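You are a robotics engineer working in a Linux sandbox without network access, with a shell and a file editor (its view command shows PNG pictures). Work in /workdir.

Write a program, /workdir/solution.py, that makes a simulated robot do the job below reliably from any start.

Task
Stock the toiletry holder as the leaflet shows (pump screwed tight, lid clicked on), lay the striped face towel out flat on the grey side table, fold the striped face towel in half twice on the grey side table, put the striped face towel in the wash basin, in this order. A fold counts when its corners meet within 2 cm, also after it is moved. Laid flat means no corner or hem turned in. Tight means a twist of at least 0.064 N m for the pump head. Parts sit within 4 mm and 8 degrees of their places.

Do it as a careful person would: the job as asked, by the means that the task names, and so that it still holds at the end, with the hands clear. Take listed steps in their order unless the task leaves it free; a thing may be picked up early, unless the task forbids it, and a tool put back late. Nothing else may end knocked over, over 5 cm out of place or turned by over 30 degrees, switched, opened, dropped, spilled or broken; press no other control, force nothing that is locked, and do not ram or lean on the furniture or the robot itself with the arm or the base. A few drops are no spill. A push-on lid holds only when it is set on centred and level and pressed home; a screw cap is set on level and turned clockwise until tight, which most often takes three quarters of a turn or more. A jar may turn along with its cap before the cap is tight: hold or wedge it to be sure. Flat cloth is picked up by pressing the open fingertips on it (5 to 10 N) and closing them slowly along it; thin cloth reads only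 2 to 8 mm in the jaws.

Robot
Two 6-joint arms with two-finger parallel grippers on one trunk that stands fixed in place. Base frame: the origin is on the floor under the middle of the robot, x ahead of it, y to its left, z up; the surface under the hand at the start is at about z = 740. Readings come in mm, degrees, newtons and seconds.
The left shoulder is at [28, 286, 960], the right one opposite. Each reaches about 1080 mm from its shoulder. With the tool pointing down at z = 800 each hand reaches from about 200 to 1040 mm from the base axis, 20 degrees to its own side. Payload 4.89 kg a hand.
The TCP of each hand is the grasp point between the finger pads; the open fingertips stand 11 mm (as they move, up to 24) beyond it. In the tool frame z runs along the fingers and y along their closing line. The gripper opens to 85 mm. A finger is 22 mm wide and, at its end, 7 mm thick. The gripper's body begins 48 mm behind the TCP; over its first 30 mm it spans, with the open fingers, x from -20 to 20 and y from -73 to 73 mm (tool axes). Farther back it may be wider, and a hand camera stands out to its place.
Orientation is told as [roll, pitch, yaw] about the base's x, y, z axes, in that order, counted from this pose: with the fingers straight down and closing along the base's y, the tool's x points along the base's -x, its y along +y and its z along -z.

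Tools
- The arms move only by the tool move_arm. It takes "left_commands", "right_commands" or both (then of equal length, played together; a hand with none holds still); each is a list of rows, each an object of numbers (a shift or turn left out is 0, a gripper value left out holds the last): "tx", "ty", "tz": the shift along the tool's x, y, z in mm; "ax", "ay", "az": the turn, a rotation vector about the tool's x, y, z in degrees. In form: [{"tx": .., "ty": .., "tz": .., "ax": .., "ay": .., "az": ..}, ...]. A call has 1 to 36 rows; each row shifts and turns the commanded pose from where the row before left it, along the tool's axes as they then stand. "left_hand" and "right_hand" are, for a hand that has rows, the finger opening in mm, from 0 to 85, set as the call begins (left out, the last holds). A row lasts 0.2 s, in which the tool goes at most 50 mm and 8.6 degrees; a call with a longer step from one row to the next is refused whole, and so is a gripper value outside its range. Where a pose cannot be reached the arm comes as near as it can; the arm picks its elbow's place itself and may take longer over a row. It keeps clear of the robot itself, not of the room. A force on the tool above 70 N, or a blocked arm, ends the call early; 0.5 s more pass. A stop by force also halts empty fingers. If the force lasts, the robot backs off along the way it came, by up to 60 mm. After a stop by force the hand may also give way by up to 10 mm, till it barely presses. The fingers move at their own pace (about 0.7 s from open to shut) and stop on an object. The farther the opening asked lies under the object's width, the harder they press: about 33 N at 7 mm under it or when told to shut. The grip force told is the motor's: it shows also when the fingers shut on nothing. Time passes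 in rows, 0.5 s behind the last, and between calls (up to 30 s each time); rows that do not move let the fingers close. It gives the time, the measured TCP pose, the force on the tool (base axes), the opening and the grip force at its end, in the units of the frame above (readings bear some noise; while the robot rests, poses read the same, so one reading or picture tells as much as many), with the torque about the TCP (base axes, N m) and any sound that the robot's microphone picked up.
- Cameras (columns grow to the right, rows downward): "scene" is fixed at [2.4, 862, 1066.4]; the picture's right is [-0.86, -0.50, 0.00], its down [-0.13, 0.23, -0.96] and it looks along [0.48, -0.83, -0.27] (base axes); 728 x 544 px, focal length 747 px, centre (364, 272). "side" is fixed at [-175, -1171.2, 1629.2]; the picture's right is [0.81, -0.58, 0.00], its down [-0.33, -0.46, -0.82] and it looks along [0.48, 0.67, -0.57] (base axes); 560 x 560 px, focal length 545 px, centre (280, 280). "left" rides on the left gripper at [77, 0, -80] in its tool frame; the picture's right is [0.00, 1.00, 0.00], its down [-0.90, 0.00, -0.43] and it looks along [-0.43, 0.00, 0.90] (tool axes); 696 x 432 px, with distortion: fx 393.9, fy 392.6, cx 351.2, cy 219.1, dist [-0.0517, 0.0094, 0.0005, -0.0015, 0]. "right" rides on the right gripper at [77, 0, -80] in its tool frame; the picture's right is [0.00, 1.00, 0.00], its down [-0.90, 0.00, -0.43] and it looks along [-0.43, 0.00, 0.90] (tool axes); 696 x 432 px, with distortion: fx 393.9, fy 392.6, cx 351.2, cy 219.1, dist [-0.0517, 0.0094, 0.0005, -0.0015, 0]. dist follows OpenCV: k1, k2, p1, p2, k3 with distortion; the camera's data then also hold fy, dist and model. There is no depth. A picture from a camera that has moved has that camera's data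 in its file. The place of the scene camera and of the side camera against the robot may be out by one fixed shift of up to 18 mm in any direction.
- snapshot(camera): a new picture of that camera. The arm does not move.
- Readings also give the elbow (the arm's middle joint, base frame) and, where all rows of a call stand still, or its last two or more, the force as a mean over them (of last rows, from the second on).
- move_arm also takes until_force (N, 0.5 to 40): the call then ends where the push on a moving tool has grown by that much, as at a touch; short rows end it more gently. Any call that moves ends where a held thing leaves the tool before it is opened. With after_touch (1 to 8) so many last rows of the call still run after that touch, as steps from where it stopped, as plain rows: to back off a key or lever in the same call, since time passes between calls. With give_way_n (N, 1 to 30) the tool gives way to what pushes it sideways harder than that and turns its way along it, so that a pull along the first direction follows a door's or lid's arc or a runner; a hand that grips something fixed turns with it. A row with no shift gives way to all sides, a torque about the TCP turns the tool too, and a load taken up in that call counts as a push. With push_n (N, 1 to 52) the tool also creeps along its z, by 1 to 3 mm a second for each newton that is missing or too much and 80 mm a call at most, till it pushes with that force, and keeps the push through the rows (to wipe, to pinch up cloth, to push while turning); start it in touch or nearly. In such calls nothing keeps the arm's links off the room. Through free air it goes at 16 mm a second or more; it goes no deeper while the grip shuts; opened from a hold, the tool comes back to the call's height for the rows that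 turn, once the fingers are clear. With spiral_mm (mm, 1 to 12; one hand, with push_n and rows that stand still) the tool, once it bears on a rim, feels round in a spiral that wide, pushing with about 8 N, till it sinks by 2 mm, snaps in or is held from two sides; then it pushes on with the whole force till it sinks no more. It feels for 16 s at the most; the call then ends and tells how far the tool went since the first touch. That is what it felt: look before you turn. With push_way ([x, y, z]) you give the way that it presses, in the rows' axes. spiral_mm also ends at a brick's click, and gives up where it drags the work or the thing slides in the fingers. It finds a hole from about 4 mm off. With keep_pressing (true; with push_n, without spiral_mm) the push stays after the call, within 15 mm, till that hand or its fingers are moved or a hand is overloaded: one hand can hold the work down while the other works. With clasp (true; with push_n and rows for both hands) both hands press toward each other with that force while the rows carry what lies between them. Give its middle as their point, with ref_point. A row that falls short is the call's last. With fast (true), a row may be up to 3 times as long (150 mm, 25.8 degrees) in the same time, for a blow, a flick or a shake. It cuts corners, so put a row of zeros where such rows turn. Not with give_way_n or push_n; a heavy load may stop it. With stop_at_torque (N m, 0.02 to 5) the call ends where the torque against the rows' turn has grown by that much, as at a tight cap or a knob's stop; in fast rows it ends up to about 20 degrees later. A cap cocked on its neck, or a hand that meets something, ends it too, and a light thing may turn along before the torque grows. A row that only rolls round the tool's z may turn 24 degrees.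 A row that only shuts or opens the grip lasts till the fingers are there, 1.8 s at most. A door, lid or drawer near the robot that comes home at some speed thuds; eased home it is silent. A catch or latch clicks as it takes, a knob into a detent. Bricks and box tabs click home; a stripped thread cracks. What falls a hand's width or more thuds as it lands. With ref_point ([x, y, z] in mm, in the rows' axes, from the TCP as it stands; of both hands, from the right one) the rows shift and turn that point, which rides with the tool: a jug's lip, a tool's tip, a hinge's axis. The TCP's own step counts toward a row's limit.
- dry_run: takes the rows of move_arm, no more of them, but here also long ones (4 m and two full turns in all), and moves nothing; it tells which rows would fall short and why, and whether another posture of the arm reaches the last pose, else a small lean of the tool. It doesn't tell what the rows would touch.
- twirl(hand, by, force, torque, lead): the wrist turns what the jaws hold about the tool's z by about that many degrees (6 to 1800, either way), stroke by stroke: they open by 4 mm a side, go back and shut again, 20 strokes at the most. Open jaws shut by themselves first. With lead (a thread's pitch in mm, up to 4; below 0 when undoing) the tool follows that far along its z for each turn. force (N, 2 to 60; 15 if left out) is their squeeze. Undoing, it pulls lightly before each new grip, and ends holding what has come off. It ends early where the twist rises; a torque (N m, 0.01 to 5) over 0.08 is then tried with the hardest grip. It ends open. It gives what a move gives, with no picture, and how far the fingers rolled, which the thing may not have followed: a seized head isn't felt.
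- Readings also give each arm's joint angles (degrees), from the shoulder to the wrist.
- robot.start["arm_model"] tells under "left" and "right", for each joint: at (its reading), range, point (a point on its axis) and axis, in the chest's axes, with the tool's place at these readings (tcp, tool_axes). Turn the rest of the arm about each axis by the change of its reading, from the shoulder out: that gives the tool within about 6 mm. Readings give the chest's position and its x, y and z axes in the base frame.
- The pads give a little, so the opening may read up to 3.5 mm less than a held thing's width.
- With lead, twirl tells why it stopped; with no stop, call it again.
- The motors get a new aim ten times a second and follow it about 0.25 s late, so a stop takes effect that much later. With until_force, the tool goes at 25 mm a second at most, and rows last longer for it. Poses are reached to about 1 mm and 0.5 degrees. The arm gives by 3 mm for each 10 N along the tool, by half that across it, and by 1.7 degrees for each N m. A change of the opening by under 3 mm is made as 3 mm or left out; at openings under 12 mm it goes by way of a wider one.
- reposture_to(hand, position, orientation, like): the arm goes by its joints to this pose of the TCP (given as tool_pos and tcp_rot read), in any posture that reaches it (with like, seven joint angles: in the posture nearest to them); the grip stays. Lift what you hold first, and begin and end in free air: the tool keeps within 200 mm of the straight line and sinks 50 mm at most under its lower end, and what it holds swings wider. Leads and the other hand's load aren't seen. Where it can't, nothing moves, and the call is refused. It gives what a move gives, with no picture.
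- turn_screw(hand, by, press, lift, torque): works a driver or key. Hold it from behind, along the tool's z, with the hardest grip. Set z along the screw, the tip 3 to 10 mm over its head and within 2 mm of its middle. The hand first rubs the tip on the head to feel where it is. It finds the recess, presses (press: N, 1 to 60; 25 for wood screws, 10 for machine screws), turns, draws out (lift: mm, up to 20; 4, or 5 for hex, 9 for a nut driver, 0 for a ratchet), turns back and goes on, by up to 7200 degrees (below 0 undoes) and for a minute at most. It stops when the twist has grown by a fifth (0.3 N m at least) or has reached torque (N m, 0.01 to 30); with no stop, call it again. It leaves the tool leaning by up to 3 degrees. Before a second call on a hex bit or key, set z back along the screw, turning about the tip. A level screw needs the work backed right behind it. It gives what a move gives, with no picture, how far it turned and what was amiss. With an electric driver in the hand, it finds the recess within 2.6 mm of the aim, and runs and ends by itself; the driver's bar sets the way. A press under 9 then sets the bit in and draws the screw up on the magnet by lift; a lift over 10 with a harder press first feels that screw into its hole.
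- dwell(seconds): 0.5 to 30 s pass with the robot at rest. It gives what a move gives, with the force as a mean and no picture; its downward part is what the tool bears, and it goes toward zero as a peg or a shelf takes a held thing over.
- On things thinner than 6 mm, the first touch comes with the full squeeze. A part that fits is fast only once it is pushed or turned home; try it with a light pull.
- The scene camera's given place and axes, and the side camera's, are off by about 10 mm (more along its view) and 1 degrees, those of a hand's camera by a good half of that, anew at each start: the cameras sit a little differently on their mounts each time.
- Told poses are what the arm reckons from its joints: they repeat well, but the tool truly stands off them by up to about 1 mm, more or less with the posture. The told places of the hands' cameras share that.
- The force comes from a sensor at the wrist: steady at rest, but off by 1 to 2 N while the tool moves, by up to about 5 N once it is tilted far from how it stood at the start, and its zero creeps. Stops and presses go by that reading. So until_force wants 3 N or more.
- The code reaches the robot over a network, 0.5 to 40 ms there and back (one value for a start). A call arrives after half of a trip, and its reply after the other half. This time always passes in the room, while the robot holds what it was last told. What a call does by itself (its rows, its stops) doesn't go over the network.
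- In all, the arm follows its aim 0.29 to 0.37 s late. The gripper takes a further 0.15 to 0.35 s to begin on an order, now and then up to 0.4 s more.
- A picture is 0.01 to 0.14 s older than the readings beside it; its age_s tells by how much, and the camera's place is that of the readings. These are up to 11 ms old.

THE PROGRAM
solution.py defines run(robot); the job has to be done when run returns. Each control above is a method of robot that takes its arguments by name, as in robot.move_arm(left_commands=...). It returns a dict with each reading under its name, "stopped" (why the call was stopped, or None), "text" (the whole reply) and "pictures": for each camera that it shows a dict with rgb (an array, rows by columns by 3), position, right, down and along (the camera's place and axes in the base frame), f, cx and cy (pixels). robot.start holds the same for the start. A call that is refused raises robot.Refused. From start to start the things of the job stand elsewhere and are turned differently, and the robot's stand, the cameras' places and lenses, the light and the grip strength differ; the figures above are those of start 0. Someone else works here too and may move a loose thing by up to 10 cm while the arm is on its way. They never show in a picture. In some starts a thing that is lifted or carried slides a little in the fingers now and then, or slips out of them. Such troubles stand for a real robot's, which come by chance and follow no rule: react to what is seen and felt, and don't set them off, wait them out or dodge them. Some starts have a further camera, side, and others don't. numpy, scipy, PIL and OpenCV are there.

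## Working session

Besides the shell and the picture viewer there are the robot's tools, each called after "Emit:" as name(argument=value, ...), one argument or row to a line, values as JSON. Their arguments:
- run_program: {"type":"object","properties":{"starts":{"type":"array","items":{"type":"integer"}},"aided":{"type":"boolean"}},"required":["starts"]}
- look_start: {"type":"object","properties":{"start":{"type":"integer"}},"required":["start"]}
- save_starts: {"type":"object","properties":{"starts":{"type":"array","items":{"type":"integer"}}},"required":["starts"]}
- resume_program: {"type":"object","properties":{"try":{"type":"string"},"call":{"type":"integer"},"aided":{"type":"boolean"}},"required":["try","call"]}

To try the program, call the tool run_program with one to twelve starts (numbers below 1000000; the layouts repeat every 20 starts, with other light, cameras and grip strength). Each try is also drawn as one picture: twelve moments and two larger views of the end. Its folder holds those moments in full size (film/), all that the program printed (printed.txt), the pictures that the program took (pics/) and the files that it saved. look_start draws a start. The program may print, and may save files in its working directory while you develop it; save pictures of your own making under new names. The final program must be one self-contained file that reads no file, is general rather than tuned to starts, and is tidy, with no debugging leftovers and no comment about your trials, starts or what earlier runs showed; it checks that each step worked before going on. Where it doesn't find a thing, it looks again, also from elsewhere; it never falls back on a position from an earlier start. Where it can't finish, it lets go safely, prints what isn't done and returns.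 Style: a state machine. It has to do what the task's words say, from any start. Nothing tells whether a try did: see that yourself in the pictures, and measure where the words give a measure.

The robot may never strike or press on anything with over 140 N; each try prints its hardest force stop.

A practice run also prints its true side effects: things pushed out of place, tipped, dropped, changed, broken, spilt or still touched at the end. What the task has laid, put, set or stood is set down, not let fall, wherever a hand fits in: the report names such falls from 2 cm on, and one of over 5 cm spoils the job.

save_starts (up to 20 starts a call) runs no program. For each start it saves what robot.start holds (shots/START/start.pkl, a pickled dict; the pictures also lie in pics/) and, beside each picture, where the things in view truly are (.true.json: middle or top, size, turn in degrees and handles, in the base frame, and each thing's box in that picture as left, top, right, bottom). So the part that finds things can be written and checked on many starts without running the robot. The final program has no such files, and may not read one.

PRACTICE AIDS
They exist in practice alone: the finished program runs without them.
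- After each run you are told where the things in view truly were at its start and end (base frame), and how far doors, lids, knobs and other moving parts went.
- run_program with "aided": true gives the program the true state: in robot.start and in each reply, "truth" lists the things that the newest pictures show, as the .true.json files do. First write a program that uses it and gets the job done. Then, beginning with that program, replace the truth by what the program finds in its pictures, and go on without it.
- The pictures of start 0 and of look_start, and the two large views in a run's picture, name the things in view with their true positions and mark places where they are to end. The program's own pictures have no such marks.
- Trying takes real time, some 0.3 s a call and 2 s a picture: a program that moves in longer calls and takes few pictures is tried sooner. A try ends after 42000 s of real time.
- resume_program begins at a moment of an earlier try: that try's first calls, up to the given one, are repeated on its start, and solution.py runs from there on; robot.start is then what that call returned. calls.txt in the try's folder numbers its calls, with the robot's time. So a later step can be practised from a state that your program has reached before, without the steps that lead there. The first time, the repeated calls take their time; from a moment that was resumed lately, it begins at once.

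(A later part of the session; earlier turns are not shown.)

```bash
cd /workdir; ls; ls runs | tail -20; wc -l prog/*.py
```

```text
ba.json
ba.py
build.sh
dev_tail.py
devlib.py
dims.py
dims2.py
dv.py
ed.py
f2.py
f2h.py
lg.py
lib.py
ly.py
mont.py
notes.txt
nts.py
o1.txt
o2.txt
pics
prog
prog_027
rectv.py
runs
sc.py
shots
solution.py
src
start0
sw.py
t1.py
t10.py
t11.py
t12.py
t13.py
t14.py
t15.py
t16.py
t17.py
t18.py
t19.py
t2.py
t20.py
t21.py
t22.py
t23.py
t24.py
t25.py
t26.py
t27.py
t28.py
t29.py
t3.py
t30.py
t31.py
t32.py
t33.py
t34.py
t35.py
t4.py
t5.py
t6.py
t7.py
t8.py
t9.py
t_cal.py
t_dry.py
t_find.py
t_hold.py
t_plan.py
t_table.py
tc.py
times.py
tl.py
tr.py
truth.py
v
x.py
x023.py
x1.py
xr.py
xs.py
xv.py
027_start51
027_start53
027_start54
027_start55
027_start58
027_start59
028_start46
029_start46
030_start61
030_start62
030_start63
030_start65
030_start67
030_start68
030_start69
030_start72
030_start73
030_start74
030_start76
030_start77
    84 prog/00_head.py
   143 prog/10_shapes.py
   172 prog/20_vision.py
   162 prog/25_parts.py
   133 prog/30_table.py
   130 prog/35_cloth.py
   172 prog/40_robot.py
   162 prog/50_plan.py
   177 prog/55_scene.py
   373 prog/60_stock.py
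   501 prog/70_towel.py
    30 prog/80_run.py
  2239 total
```

```bash
cd /workdir; cat prog/70_towel.py
```

```text
# ---------------------------------------------------------------------------------------------
# The states that deal with the towel
# ---------------------------------------------------------------------------------------------

SIDES = {'left': 1, 'right': -1}
TOWEL_STEPS = ('laid out flat', 'folded once', 'folded twice', 'put in the basin')
MOST_LAYS = 36

# A pinch: the opening of the fingers, how far inside the hem their middle is, how far they lean, how
# hard they press, and the least that the jaws read with all layers in them.
Pinch = collections.namedtuple('Pinch', 'opening inset tilt force least')
CORNER_PINCH, ATHWART_PINCH = Pinch(40, 10, 9, 7, 1), Pinch(40, 14, 0, 7, 1)
STACK_PINCH, MIDDLE_PINCH = Pinch(62, 22, 12, 10, 7.5), Pinch(50, 0, 0, 10, 1)

# A fold: its pinch, the height of its arc, the fingers' height and lean where they let go, how far
# beyond them the hem then lands, and the level of the cloth.
Fold = collections.namedtuple('Fold', 'pinch rise height tilt flop level')
LONG_FOLD = Fold(Pinch(44, 14, 0, 7, 1), 95, 16, 0, 36, CLOTH_TOP)
SHORT_FOLD = Fold(Pinch(50, 16, 6, 7, 5.5), 145, 28, 20, 34, FOLDED_TOP)


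def pinch_pose(point, inward, yaw, pinch):
    """The tool's pose with the outer fingertip on the table beside the hem, and the inner one over the cloth."""
    tip = point + pinch.inset * inward
    tip[2] = TABLE_TOP + (pinch.opening / 2 + 7) * math.sin(math.radians(pinch.tilt))
    return turn(-pinch.tilt * across(inward), tip) @ backed(tool_pose(tip, yaw), finger_reach(pinch.opening))


def tip_pose(point, height, yaw, opening=4.0, lean=np.zeros(3)):
    """The tool's pose with its fingertips at a height over a point of the table."""
    tip = vec(point[0], point[1], TABLE_TOP + height)
    return turn(across(lean), tip) @ backed(tool_pose(tip, yaw), finger_reach(opening))


def arc(start, end, yaw, fold):
    """The poses that carry a pinched hem over the cloth and down."""
    way = (end - start) * (1, 1, 0)
    return [tip_pose(start + part * way, lift * fold.rise + part * fold.height, yaw, lean=fold.tilt * part * unit(way))
            for part, lift in ((0.07, 0.37), (0.25, 0.82), (0.5, 0.93), (0.78, 0.42), (0.93, 0.13), (1, 0))]


def packet_way(place, outward):
    """The poses that draw the folded towel, hanging by its corners, down on a place; the corners point `outward`."""
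    way = ((-150, 300), (-150, 250), (-135, 220), (-95, 185), (5, 72), (55, 24), (100, 14))
    return [tip_pose(place + run * outward, height + place[2] - TABLE_TOP, heading(outward) - 90, 10) for run, height in way]


def hands_apart(left, right):
    return Bodies([(hand_shape(45), left)]).gaps(carry(right, hand_points(45))).min() >= 20


class Job(Stocking):
    """The whole job: after the stocking come the states for the towel."""

    def __init__(self, robot):
        super().__init__(robot)
        self.spot = self.basin_home = self.basin_away = self.towel = self.failed = None
        self.tried, self.bunched = [], []
        self.lays = self.stows = self.towel_steps = 0

    def move_both(self, ways, **options):
        stopped = self.hands.follow(ways, **options)
        if stopped:
            raise Setback(f'a hand was stopped: {stopped}')

    def towel_view(self, hand):
        return self.scene.without_leaflet(self.hands.snapshot(hand))

    def outline(self, views, height=CLOTH_TOP):
        middle = self.scene.table[:2, 3]
        return Outline(views, (middle - TABLE_SIZE / 2 + 8, middle + TABLE_SIZE / 2 - 8), height)

    def look_down(self, centre, distance):
        """A picture from each hand that can get over its side of a place."""
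        goals = {}
        for hand, side in SIDES.items():
            self.rise(hand, 900)
            poses = (viewpoint(centre + side * 130 * Y, distance, 0, pitch) for pitch in (20, 10, 0))
            goals[hand] = next((pose for pose in poses if self.hands.arms[hand].strain(pose) < 2), PARKED[hand])
        self.fly(**goals)
        return [self.towel_view(hand) for hand in HANDS if goals[hand] is not PARKED[hand]]

    def see_towel(self, centre, distance=430, level=CLOTH_TOP):
        """The towel's outline; if a part of it is not in sight, the hands look from other places too."""
        views = []
        for aside in (-20, -70, 60):
            views += self.look_down(centre + aside * X, distance)
            towel = self.outline(views, level)
            if towel.whole:
                break
            centre, distance = towel.middle if towel.area > 2000 else self.spot - 150 * Y, distance + 40
        if towel.area < 8000:
            raise Setback('the towel was not found')
        note('  towel', towel.whole, towel.area, towel.corners()[:, :2].round(1).tolist(), round(towel.unevenness(), 1), np.round(towel.size()))
        return towel

    def see_basin(self):
        """The basin's pose; if it is not where it was, the right hand looks from other places too."""
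        scene, views = self.scene, []
        self.rise()
        self.fly(left=PARKED['left'])
        self.rise('right')
        places = [(carry(scene.table, (x, y, 0)), stances) for x, y, stances in
                  ((-110, -220, ((-70, 10), (0, -10), (0, 35), (70, 10))), (-110, -330, [(0, 15)]), (60, -330, [(0, 15)]))]
        if 'basin' in scene.poses:
            places.insert(0, (place_of(scene.poses['basin']), [(0, 15), (-50, 10)]))
        for centre, stances in places:
            views += self.look_round(centre, 400, stances, 'right')
            if 'basin' not in scene.poses:
                if len(stances) > 1:
                    continue
                self.hands.calibrate('right', views)
            basin, share = find_basin(views, scene.table)
            note('  basin', basin is not None and (place_of(basin), heading(basin[:3, 0])), share)
            if share > 0.22:
                scene.poses['basin'] = basin
                return basin
        raise Setback('the basin was not found')

    def slide_basin(self, y):
        """Pushes the basin by its right wall with two fingers, which also set it straight."""
        hands, basin = self.hands, self.scene.poses['basin']
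        away = y < basin[1, 3]
        start = carry(basin, (0, -105 + (45 if away else -36), 0))
        end = vec(basin[0, 3], y - 105 + (14 if away else -11), 0)
        ways = [[tip_pose(start, 150, yaw, 85), tip_pose(start, 32, yaw, 85), tip_pose(end, 32, yaw, 85)] for yaw in (-90, 90)]
        over, down, pushed = min(ways, key=lambda way: sum(map(hands.arms['right'].strain, way)))
        self.fly(right=over)
        self.move(raised(down, 35), hand='right')
        if hands.go(down, hand='right', step=5, until_force=6):
            raise Setback('the fingers met the rim of the basin')
        stopped = hands.go(pushed, hand='right', step=10, until_force=20)
        note('  pushed', stopped, hands.force('right'))
        self.move(shift((6 if away else -6) * Y) @ hands.pose('right'), raised(hands.pose('right'), 120), hand='right')
        self.scene.poses['basin'] = shift((basin[0, 3], y, TABLE_TOP))

    def map_towel(self):
        """Chooses the place for the towel, between the board and the basin, and how far the basin must give way."""
        scene, basin = self.scene, self.see_basin()
        near = scene.table[0, 3] - TABLE_SIZE[0] / 2
        x = near + np.clip(scene.poses['leaflet'][0, 3] - near - TOWEL_WIDTH - 68, 25, 105) + TOWEL_WIDTH / 2
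        rims = np.vstack([carry(scene.board, ring(160, 120, 0, 10)[0]), carry(scene.poses['holder'], ring(110, 48, 0, 10)[0])])
        rims = np.vstack([rims, *(carry(scene.poses[name], SHAPES[name].shell(0, 50)) for name in SEATS if name in scene.poses)])
        left = rims[np.abs(rims[:, 0] - x) < TOWEL_WIDTH / 2 + 50, 1].min() - 30
        wanted = left - TOWEL_LENGTH - 80 - 105
        self.basin_home = basin[1, 3]
        self.basin_away = min(max(wanted, scene.table[1, 3] - TABLE_SIZE[1] / 2 + 45), self.basin_home)
        self.spot = vec(x, left - TOWEL_LENGTH / 2 + np.clip(self.basin_away - wanted - 12, -12, 24) / 2, TABLE_TOP)
        note('  room', self.spot, wanted - basin[1, 3], self.basin_away - basin[1, 3])
        return 'make_room'

    def make_room(self):
        """Pushes the basin aside until the towel can lie flat."""
        if self.see_basin()[1, 3] < self.basin_away + 10:
            return 'spread'
        self.slide_basin(self.basin_away)
        return 'make_room'

    def return_basin(self):
        """Pushes the basin back until it is in its own place."""
        if self.see_basin()[1, 3] > self.basin_home - 25:
            return 'stow'
        self.slide_basin(self.basin_home)
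        return 'return_basin'

    def clearance(self, hand, tool, opening):
        """How far a hand that pinches there stays from the things; negative if it cannot get there."""
        arm = self.hands.arms[hand]
        if max(arm.strain(raised(tool, height)) for height in (0, 130)) == math.inf or arm.solve(tool)[-1] < -110:
            return -1.0
        points = np.vstack([hand_points(width) for width in range(opening, 0, -14)])
        return Bodies(self.scene.things()).gaps(carry(tool, points)).min()

    def pinch(self, tools, marks, pinch, level=CLOTH_TOP):
        """Presses the open fingertips on the cloth and closes them.

        On the way down each hand checks that its mark, a tip of the outline, is still in its place.
        """
        hands = self.hands
        self.tried += marks.values()
        idle = {hand: PARKED[hand] for hand in HANDS if hand not in tools}
        self.fly(pinch.opening, **idle, **{hand: raised(tool, 130) for hand, tool in tools.items()})
        for hand, mark in marks.items():
            towel = self.outline([self.towel_view(hand)], level)
            offset = min(((tip.place - mark) * (1, 1, 0) for tip in towel.tips()), key=norm, default=100 * X)
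            note('  hover', hand, offset[:2].round(1), norm((towel.points - mark)[:, :2]).min().round())
            if norm(offset) < 22:
                tools[hand] = shift(offset) @ tools[hand]
            elif norm((towel.points - mark)[:, :2]).min() > 15 and self.tries_at(mark) < 2:
                raise Setback('the towel is not where it was')
        self.move_both({hand: [raised(tool, 45 if marks else 100)] for hand, tool in tools.items()})
        landing = dict(tools)
        while landing and hands.follow({hand: [raised(tool, 3)] for hand, tool in landing.items()}, step=5, until_force=4):
            del landing[max(landing, key=lambda hand: hands.force(hand)[2])]
        hands.send({hand: [STILL] * 3 for hand in tools}, push_n=pinch.force)
        note('  pressed', [(hands.force(hand)[2], (place_of(hands.pose(hand)) - place_of(tool)).round(1).tolist()) for hand, tool in tools.items()])
        hands.send({hand: [STILL] for hand in tools}, 0, push_n=pinch.force)
        note('  pinched', [(hands.width(hand), (place_of(hands.pose(hand)) - place_of(tool)).round(1).tolist()) for hand, tool in tools.items()])
        if min(map(hands.width, tools)) < pinch.least:
            self.let_go(tools, pinch.opening - 10)
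            raise Setback('the fingers did not catch the cloth')

    def let_go(self, names, opening):
        hands = self.hands
        note('  let go', [(hands.width(hand), place_of(hands.pose(hand)).tolist(), hands.force(hand).tolist()) for hand in names])
        hands.send({hand: [STILL] for hand in names}, opening)
        hands.follow({hand: [raised(hands.pose(hand), 70)] for hand in names}, step=14)

    def tries_at(self, point):
        return sum(int(norm((place - point)[:2]) < 20) for place in self.tried)

    def tip_pinch(self, hand, tip):
        """The kind of pinch for a tip of the outline and the tool's pose, or None if there is no room for it.

        The fingers close toward the tip; after two misses they close athwart.
        """
        side, tries = SIDES[hand], self.tries_at(tip.place) % 3
        pinch = CORNER_PINCH._replace(inset=CORNER_PINCH.inset + 3 * tries)
        ways = [(ATHWART_PINCH, 0, 90)] * (tries == 2) + [(pinch, twist, twist) for twist in (0, 15, -15, 30, -30, 45, -45)]
        for half_turn, (pinch, twist, closing) in itertools.product((0, 180), ways):
            inward = carry(turn(twist * Z), tip.inward)
            point = tip.place + 17 * (tip.inward - (tip.inward @ inward) * inward)
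            yaw = side * (heading(tip.inward) + closing + 90) % 180
            yaw -= math.copysign(half_turn, yaw - 60)
            tool = pinch_pose(point, inward, side * yaw, pinch)
            if abs(yaw - 60) < 121 and self.clearance(hand, tool, pinch.opening) > 4:
                return pinch, tool
        return None

    def choose_tips(self, towel):
        """The tips that are most likely the ends of a hem, best a long one, or else one tip; and how to pinch them."""
        tips = towel.tips()
        note('  tips', [(*tip.place[:2].round().tolist(), round(heading(tip.inward)), tip.plain) for tip in tips])
        doubt = 100 if self.lays or self.tried else 25

        def cost(choice):
            first, second = (list(choice.values())[end] for end in (0, -1))
            line = second.place - first.place
            excess = norm(line) - TOWEL_LENGTH
            facing = max(angle_between(first.inward, line), angle_between(second.inward, -line)) < 22
            opposite = first.plain and second.plain and facing and excess > -90
            doubts = sum(doubt * (not tip.plain) + 20 * self.tries_at(tip.place) for tip in choice.values())
            return max(2 * excess - 20, -0.5 * excess, 0) + doubts + 120 * opposite + 0.015 * (first.place + second.place)[0]

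        choices = [{hand: tip} for hand in HANDS for tip in tips if SIDES[hand] * (tip.place - self.spot)[1] > -60]
        if self.lays % 4 < 3 or towel.area > 0.7 * TOWEL_LENGTH * TOWEL_WIDTH:
            choices += [dict(zip(HANDS, pair)) for pair in itertools.permutations(tips, 2)
                        if norm(pair[0].place - pair[1].place) > 140 and angle_between(pair[0].place - pair[1].place, Y) < 90]
        for choice in sorted(choices, key=cost):
            pinches = {hand: self.tip_pinch(hand, tip) for hand, tip in choice.items()}
            if all(pinches.values()) and (len(pinches) == 1 or hands_apart(*(tool for _, tool in pinches.values()))):
                return choice, pinches
        return {}, {}

    def spread(self):
        """Looks whether the towel lies flat; if not, takes it up by its corners."""
        self.towel = towel = self.see_towel(self.spot)
        self.towel_steps = int(towel.whole and towel.unevenness() < 10 + np.clip(self.lays - 3, 0, 3))
        if self.towel_steps:
            return 'fold_long'
        if self.lays >= MOST_LAYS:
            return 'stuck'
        tips, pinches = self.choose_tips(towel)
        if not tips or self.in_basin(towel.middle):
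            return 'fetch'
        self.bunched = [hand for hand, (pinch, _) in pinches.items() if pinch is ATHWART_PINCH]
        tools = {hand: tool for hand, (_, tool) in pinches.items()}
        note('  chosen', {hand: (*tip.place[:2].round().tolist(), round(heading(tools[hand][:3, 1]) - 90)) for hand, tip in tips.items()}, self.bunched)
        self.pinch(tools, {hand: tip.place for hand, tip in tips.items()}, CORNER_PINCH)
        self.tried = []
        self.lays += 1
        return 'lay' if len(tools) == 2 else 'trail'

    def lay(self):
        """Lifts the towel by two corners, draws it taut and lays it down toward the robot."""
        hands = self.hands

        def pair_at(x, half, height):
            return {hand: tip_pose(self.spot + (x + 80 * (hand in self.bunched and x < 0), side * half, 0), height, 60 * side,
                                   lean=min(310 - height, 0) / 3.5 * X) for hand, side in SIDES.items()}

        def span():
            return place_of(hands.pose('left')) - place_of(hands.pose('right'))

        far, near, widest = TOWEL_WIDTH / 2, -TOWEL_WIDTH / 2, TOWEL_LENGTH / 2
        half = np.clip(norm(span()) / 2 - 12, 110, widest)
        starts, goals = {hand: raised(hands.pose(hand), 100) for hand in HANDS}, pair_at(far + 45, half, 285)
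        middle = np.mean([place_of(pose) for pose in (*starts.values(), *goals.values())], 0)
        halfway = {hand: frame((start @ turn(turn_between(start, goals[hand]) / 2))[:3, :3],
                               middle + SIDES[hand] * half * unit(unit(span()) + Y)) for hand, start in starts.items()}
        if hands.follow({hand: [starts[hand], halfway[hand], goals[hand]] for hand in HANDS}, step=35):
            return 'trail'
        for _ in range(3):
            slack = hands.force('right')[1] - hands.force('left')[1] < 2.5 and norm(span()) < 2 * widest
            if slack and len(hands.holders()) == 2:
                hands.follow({hand: [pose] for hand, pose in pair_at(far + 45, widest + 3, 285).items()}, step=3, until_force=3)
                note('  stretched', round(norm(span())), hands.force('left'), hands.force('right'))
        note('  taut', round(norm(span())), hands.force('left'), hands.force('right'), hands.width('left'), hands.width('right'))
        if len(hands.holders()) < 2:
            return 'trail'
        turning = max(near + 50, 400 - self.spot[0])
        way = [(far + 45, 285), (far + 15, 265), (far - 30, 210), (turning + 40, 210), (turning, 310), (far + 45, 300),
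               (far + 45, 285), (far + 15, 270), (far - 30, 240)]
        if norm(span()) < 320:  # by a short hem it is too long for the room, and gets a pleat
            way = [(x, height + TOWEL_LENGTH - TOWEL_WIDTH) for x, height in way] + [(far - 110, 295), (far - 40, 225)]
        way = [pair_at(x, norm(span()) / 2 - 3, height) for x, height in way + [(near + 60, 50), (near + 25, 19), (near + 5, 7)]]
        if hands.follow({hand: [poses[hand] for poses in way] for hand in HANDS}, step=30) and hands.pose()[2, 3] > 820:
            return 'trail'
        self.smooth_corners(way[-1])
        return 'spread'

    def smooth_corners(self, tools):
        """Lets the corners go, strokes them outward with the inner fingers and pats them down."""
        hands = self.hands
        hands.send({hand: [STILL] for hand in HANDS}, 24)
        hands.follow({hand: [raised(tools[hand], -0.5) @ shift(24 * side * Y)] for hand, side in SIDES.items()}, step=9)
        hands.send({hand: [STILL] * 3 for hand in HANDS}, push_n=5)
        self.let_go(HANDS, 24)

    def trail(self):
        """Lets the towel hang from one hand, and draws it out on the table so that its corners show."""
        hands = self.hands
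        for hand in hands.holders()[:1]:
            side, other = SIDES[hand], HANDS[hand == 'left']
            hands.grip(60, other)
            self.rise(other, 1050)
            self.fly(**{other: PARKED[other]})
            start, end = self.spot + (70, -side * 130, 0), self.spot + (-100, side * 195, 0)
            way = [(0, 460, 35), (0.1, 410, 30)] * int(hands.pose(hand)[2, 3] < 820) + [(0.9, 45, 0), (1, 7, 0)]
            way = [tip_pose(start + part * (end - start), height, 60 * side, lean=lean * unit(end - start))
                   for part, height, lean in way]
            note('  trail', [round(hands.arms[hand].strain(pose), 1) for pose in way])
            self.rise(hand, 860)
            self.move(*(pose for pose in way if hands.arms[hand].strain(pose) < math.inf), hand=hand, step=35)
            self.let_go([hand], 24)
        return 'spread'

    def in_basin(self, points, margin=0.0):
        return bool(np.all(np.abs(carry(inverse(self.scene.poses['basin']), points)[..., :2]) < vec(160, 105) + margin))

    def fetch(self):
        """Takes the towel by its middle, from wherever no corner can be pinched, and brings it to its place."""
        self.lays += 1
        hand = 'left' if self.towel.middle[1] > self.spot[1] + 100 else 'right'
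        tools = [pinch_pose(self.towel.core, X, yaw, MIDDLE_PINCH) for yaw in (90, -90, 45, -45, 0)]
        tool = max(tools, key=lambda tool: min(self.clearance(hand, raised(tool, 8), MIDDLE_PINCH.opening), 3.5))
        self.pinch({hand: tool}, {}, MIDDLE_PINCH)
        self.rise(hand, 1080)
        self.lay_packet(packet_way(self.spot + (-55, 60, 0), Y), hand)
        return 'make_room'

    def fold_over(self, ends, fold):
        """Carries each hand's point of the hem over to its mate.

        `ends` gives for each hand: its point and the mate, the corners next to them, and the hand's yaw.
        """
        hands, pinch = self.hands, fold.pinch
        ways = {hand: unit(end - start) for hand, (start, end, *_) in ends.items()}
        tools = {hand: pinch_pose(start, ways[hand], yaw, pinch) for hand, (start, *_, yaw) in ends.items()}
        note('  clear', [round(self.clearance(hand, tool, pinch.opening)) for hand, tool in tools.items()])
        self.pinch(tools, {hand: end[2] for hand, end in ends.items()}, pinch, fold.level)
        starts = {hand: place_of(hands.pose(hand)) for hand in ends}
        goals = {hand: end - (fold.flop + 0.38 * pinch.opening) * ways[hand] for hand, (_, end, *_) in ends.items()}
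        self.move_both({hand: arc(starts[hand], goals[hand], ends[hand][-1], fold)[:4] for hand in ends}, step=30)
        for hand, (_, end, _, mate, _) in ends.items():
            points = self.outline([self.towel_view(hand)], fold.level).points - mate
            ahead, aside = points @ ways[hand], points @ unit(end - mate - (end - mate) @ ways[hand] * ways[hand])
            hem = ahead[(np.abs(ahead) < 45) & (aside > 18) & (aside < 60)]
            note('  mate', hand, mate[:2], len(hem), len(hem) and (np.median(hem) * ways[hand])[:2])
            if len(hem) > 20:
                goals[hand] = end + (np.median(hem) - (end - mate) @ ways[hand] - fold.flop) * ways[hand]
        self.move_both({hand: arc(starts[hand], goals[hand], ends[hand][-1], fold)[4:] for hand in ends}, step=15)
        self.let_go(ends, pinch.opening - 20)

    def fold_long(self):
        """Lays the far hem on the near one, a little to the left, as the second fold draws the inner layer back."""
        near_left, near_right, far_right, far_left = self.towel.corners()
        hem = unit(far_left + near_left - far_right - near_right)
        middle = (near_left + near_right) / 2 + 10 * hem
        half = norm(far_left - far_right) / 2 - 16
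        ends = {}
        for hand, far, near in (('left', far_left, near_left), ('right', far_right, near_right)):
            side = SIDES[hand]
            start, end = far - 16 * side * hem, middle + side * half * unit(near_left - near_right)
            ends[hand] = start, end, far, near, heading(hem) - 90 + 90 * side
        self.fold_over(ends, LONG_FOLD)
        return 'fold_short'

    def fold_short(self):
        """Checks the first fold, and lays the right end on the left one."""
        towel = self.see_towel(self.spot - 68 * X, 350, FOLDED_TOP)
        if not towel.measures(FOLDED_SIZE, 13):
            return 'make_room'
        self.towel_steps = 2
        near_left, near_right, far_right, far_left = towel.corners()
        start, end = near_right + 64 * unit(far_right - near_right), near_left + 66 * unit(far_left - near_left)
        yaw = heading(near_left - near_right) - 90
        poses = [pinch_pose(start, unit(end - start), yaw, SHORT_FOLD.pinch), *arc(start, end, yaw, SHORT_FOLD)]
        hand = min(HANDS, key=lambda hand: max(map(self.hands.arms[hand].strain, poses)) + (hand == 'left'))
        self.fold_over({hand: (start, end, near_right, near_left, yaw)}, SHORT_FOLD)
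        return 'return_basin'

    def take_packet(self, towel):
        """Pinches the four corners of the folded towel, so that they stay together, and peels it off the table.

        Says whether the lowest corner came along. After each miss, the pinch is deeper.
        """
        near_left, near_right, _, _ = towel.corners()
        deeper = 3 * min(self.stows, 3)
        pinch = STACK_PINCH._replace(inset=STACK_PINCH.inset + deeper, opening=STACK_PINCH.opening + 2 * deeper)
        self.stows += 1
        for angle in (42, 49, 56, 63):
            inward = carry(turn(angle * Z), unit(near_right - near_left))
            yaw = heading(inward) + 90
            tool = pinch_pose(near_left - 3 * across(inward), inward, yaw, pinch)
            note('  clear', angle, round(self.clearance('right', tool, pinch.opening)))
            if self.clearance('right', tool, pinch.opening) > 4:
                break
        self.pinch({'right': tool}, {'right': near_left}, pinch, PACKET_TOP)
        report(self, 'pinched')
        start = place_of(self.hands.pose('right'))
        way = [tip_pose(start + run * inward, height, yaw) for run, height in ((10, 63), (40, 110), (63, 165), (100, 240), (100, 300))]
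        self.move(*way[:2], hand='right', step=30, rest=1)
        bared = near_left + np.arange(0, 22)[:, None, None] * inward + np.arange(-6, 7)[:, None] * across(inward)
        left_behind = map_of([self.towel_view('right')], CLOTH_TOP - PACKET_TOP, yellowness, bared.astype(np.float32))
        note('  bared', np.isnan(left_behind).mean(), np.nansum(left_behind) / left_behind.size)
        if np.nansum(left_behind) > 0.3 * left_behind.size:
            return False
        self.move(*way[2:], hand='right', step=30)
        report(self, 'hanging')
        return True

    def lay_packet(self, way, hand='right'):
        self.move(*self.hands.arms[hand].sweep(self.hands.pose(hand), way[0], 4), hand=hand, step=30, rest=3)
        self.move(*way[1:], hand=hand, step=22)
        note('  let go', self.hands.width(hand), place_of(self.hands.pose(hand)), self.hands.force(hand))
        report(self, 'down')
        self.hands.grip(40, hand)
        self.move(raised(way[-1], 120), hand=hand, step=12)

    def stow(self):
        """Checks the second fold, and lays the folded towel lengthwise in the basin."""
        towel = self.see_towel(self.spot + (-68, 100, 0), 350, PACKET_TOP)
        if self.in_basin(towel.middle):
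            return 'finish'
        if not towel.measures(PACKET_SIZE, (13, 20)):
            return 'make_room'
        self.towel_steps = 3
        if not self.take_packet(towel):
            self.put_down()
            return 'make_room'
        basin = self.scene.poses['basin']
        ways = [packet_way(carry(basin, (0, 0, 4)), carry(turn(angle * Z), basin[:3, 0])) for angle in (34, 214)]
        self.lay_packet(min(ways, key=lambda way: max(map(self.hands.arms['right'].strain, way))))
        return 'finish'

    def finish(self):
        """Checks that the towel lies in the basin, still folded."""
        views = []
        for distance, aside in ((380, -20), (430, -60), (430, 40)):
            centre = place_of(self.scene.poses['basin']) + aside * X
            views += map(self.scene.without_leaflet, self.look_round(centre, distance, [(0, 20)], 'right'))
            self.towel = towel = self.outline(views, PACKET_TOP + 4)
            note('  final', towel.whole, np.round(towel.size()), towel.area, np.abs(carry(inverse(self.scene.poses['basin']), towel.points)[:, :2]).max(0))
            if towel.measures(PACKET_SIZE, (16, 23)) and self.in_basin(towel.points, 10):
                self.towel_steps = 4
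                return 'done'
        self.towel_steps = 0
        return 'fetch' if towel.area > 8000 else 'make_room'

    def put_down(self):
        """Lowers whatever the hands hold until it rests, and lets it go."""
        hands, holders = self.hands, self.hands.holders()
        if holders:
            height = min(hands.pose(hand)[2, 3] for hand in holders) - TABLE_TOP - 35
            hands.follow({hand: [raised(hands.pose(hand), -max(height, 0))] for hand in holders}, step=5, until_force=4)
            self.let_go(holders, max(map(hands.width, holders)) + 22)

    def recover(self):
        """After a setback: frees the hands, and goes on with a state that begins with a look."""
        if hasattr(Stocking, self.failed):
            return self.put_back()
        self.put_down()
        return 'make_room' if self.failed in ('lay', 'trail', 'fetch', 'fold_long') else self.failed

    def restore_basin(self):
        if self.basin_home is not None:
            self.return_basin()

    def park(self):
        for hand in HANDS:
            self.rise(hand)
        self.fly(**PARKED)

    def undone(self):
        scene = self.scene
        return ([f'the {name} is not in its place' for name in SEATS if name not in scene.seated] +
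                [f'the {name} is not fastened' for name in SEATS if SEATS[name].travel and name not in scene.fastened] +
                [f'the towel is not {step}' for step in TOWEL_STEPS[self.towel_steps:]])
```

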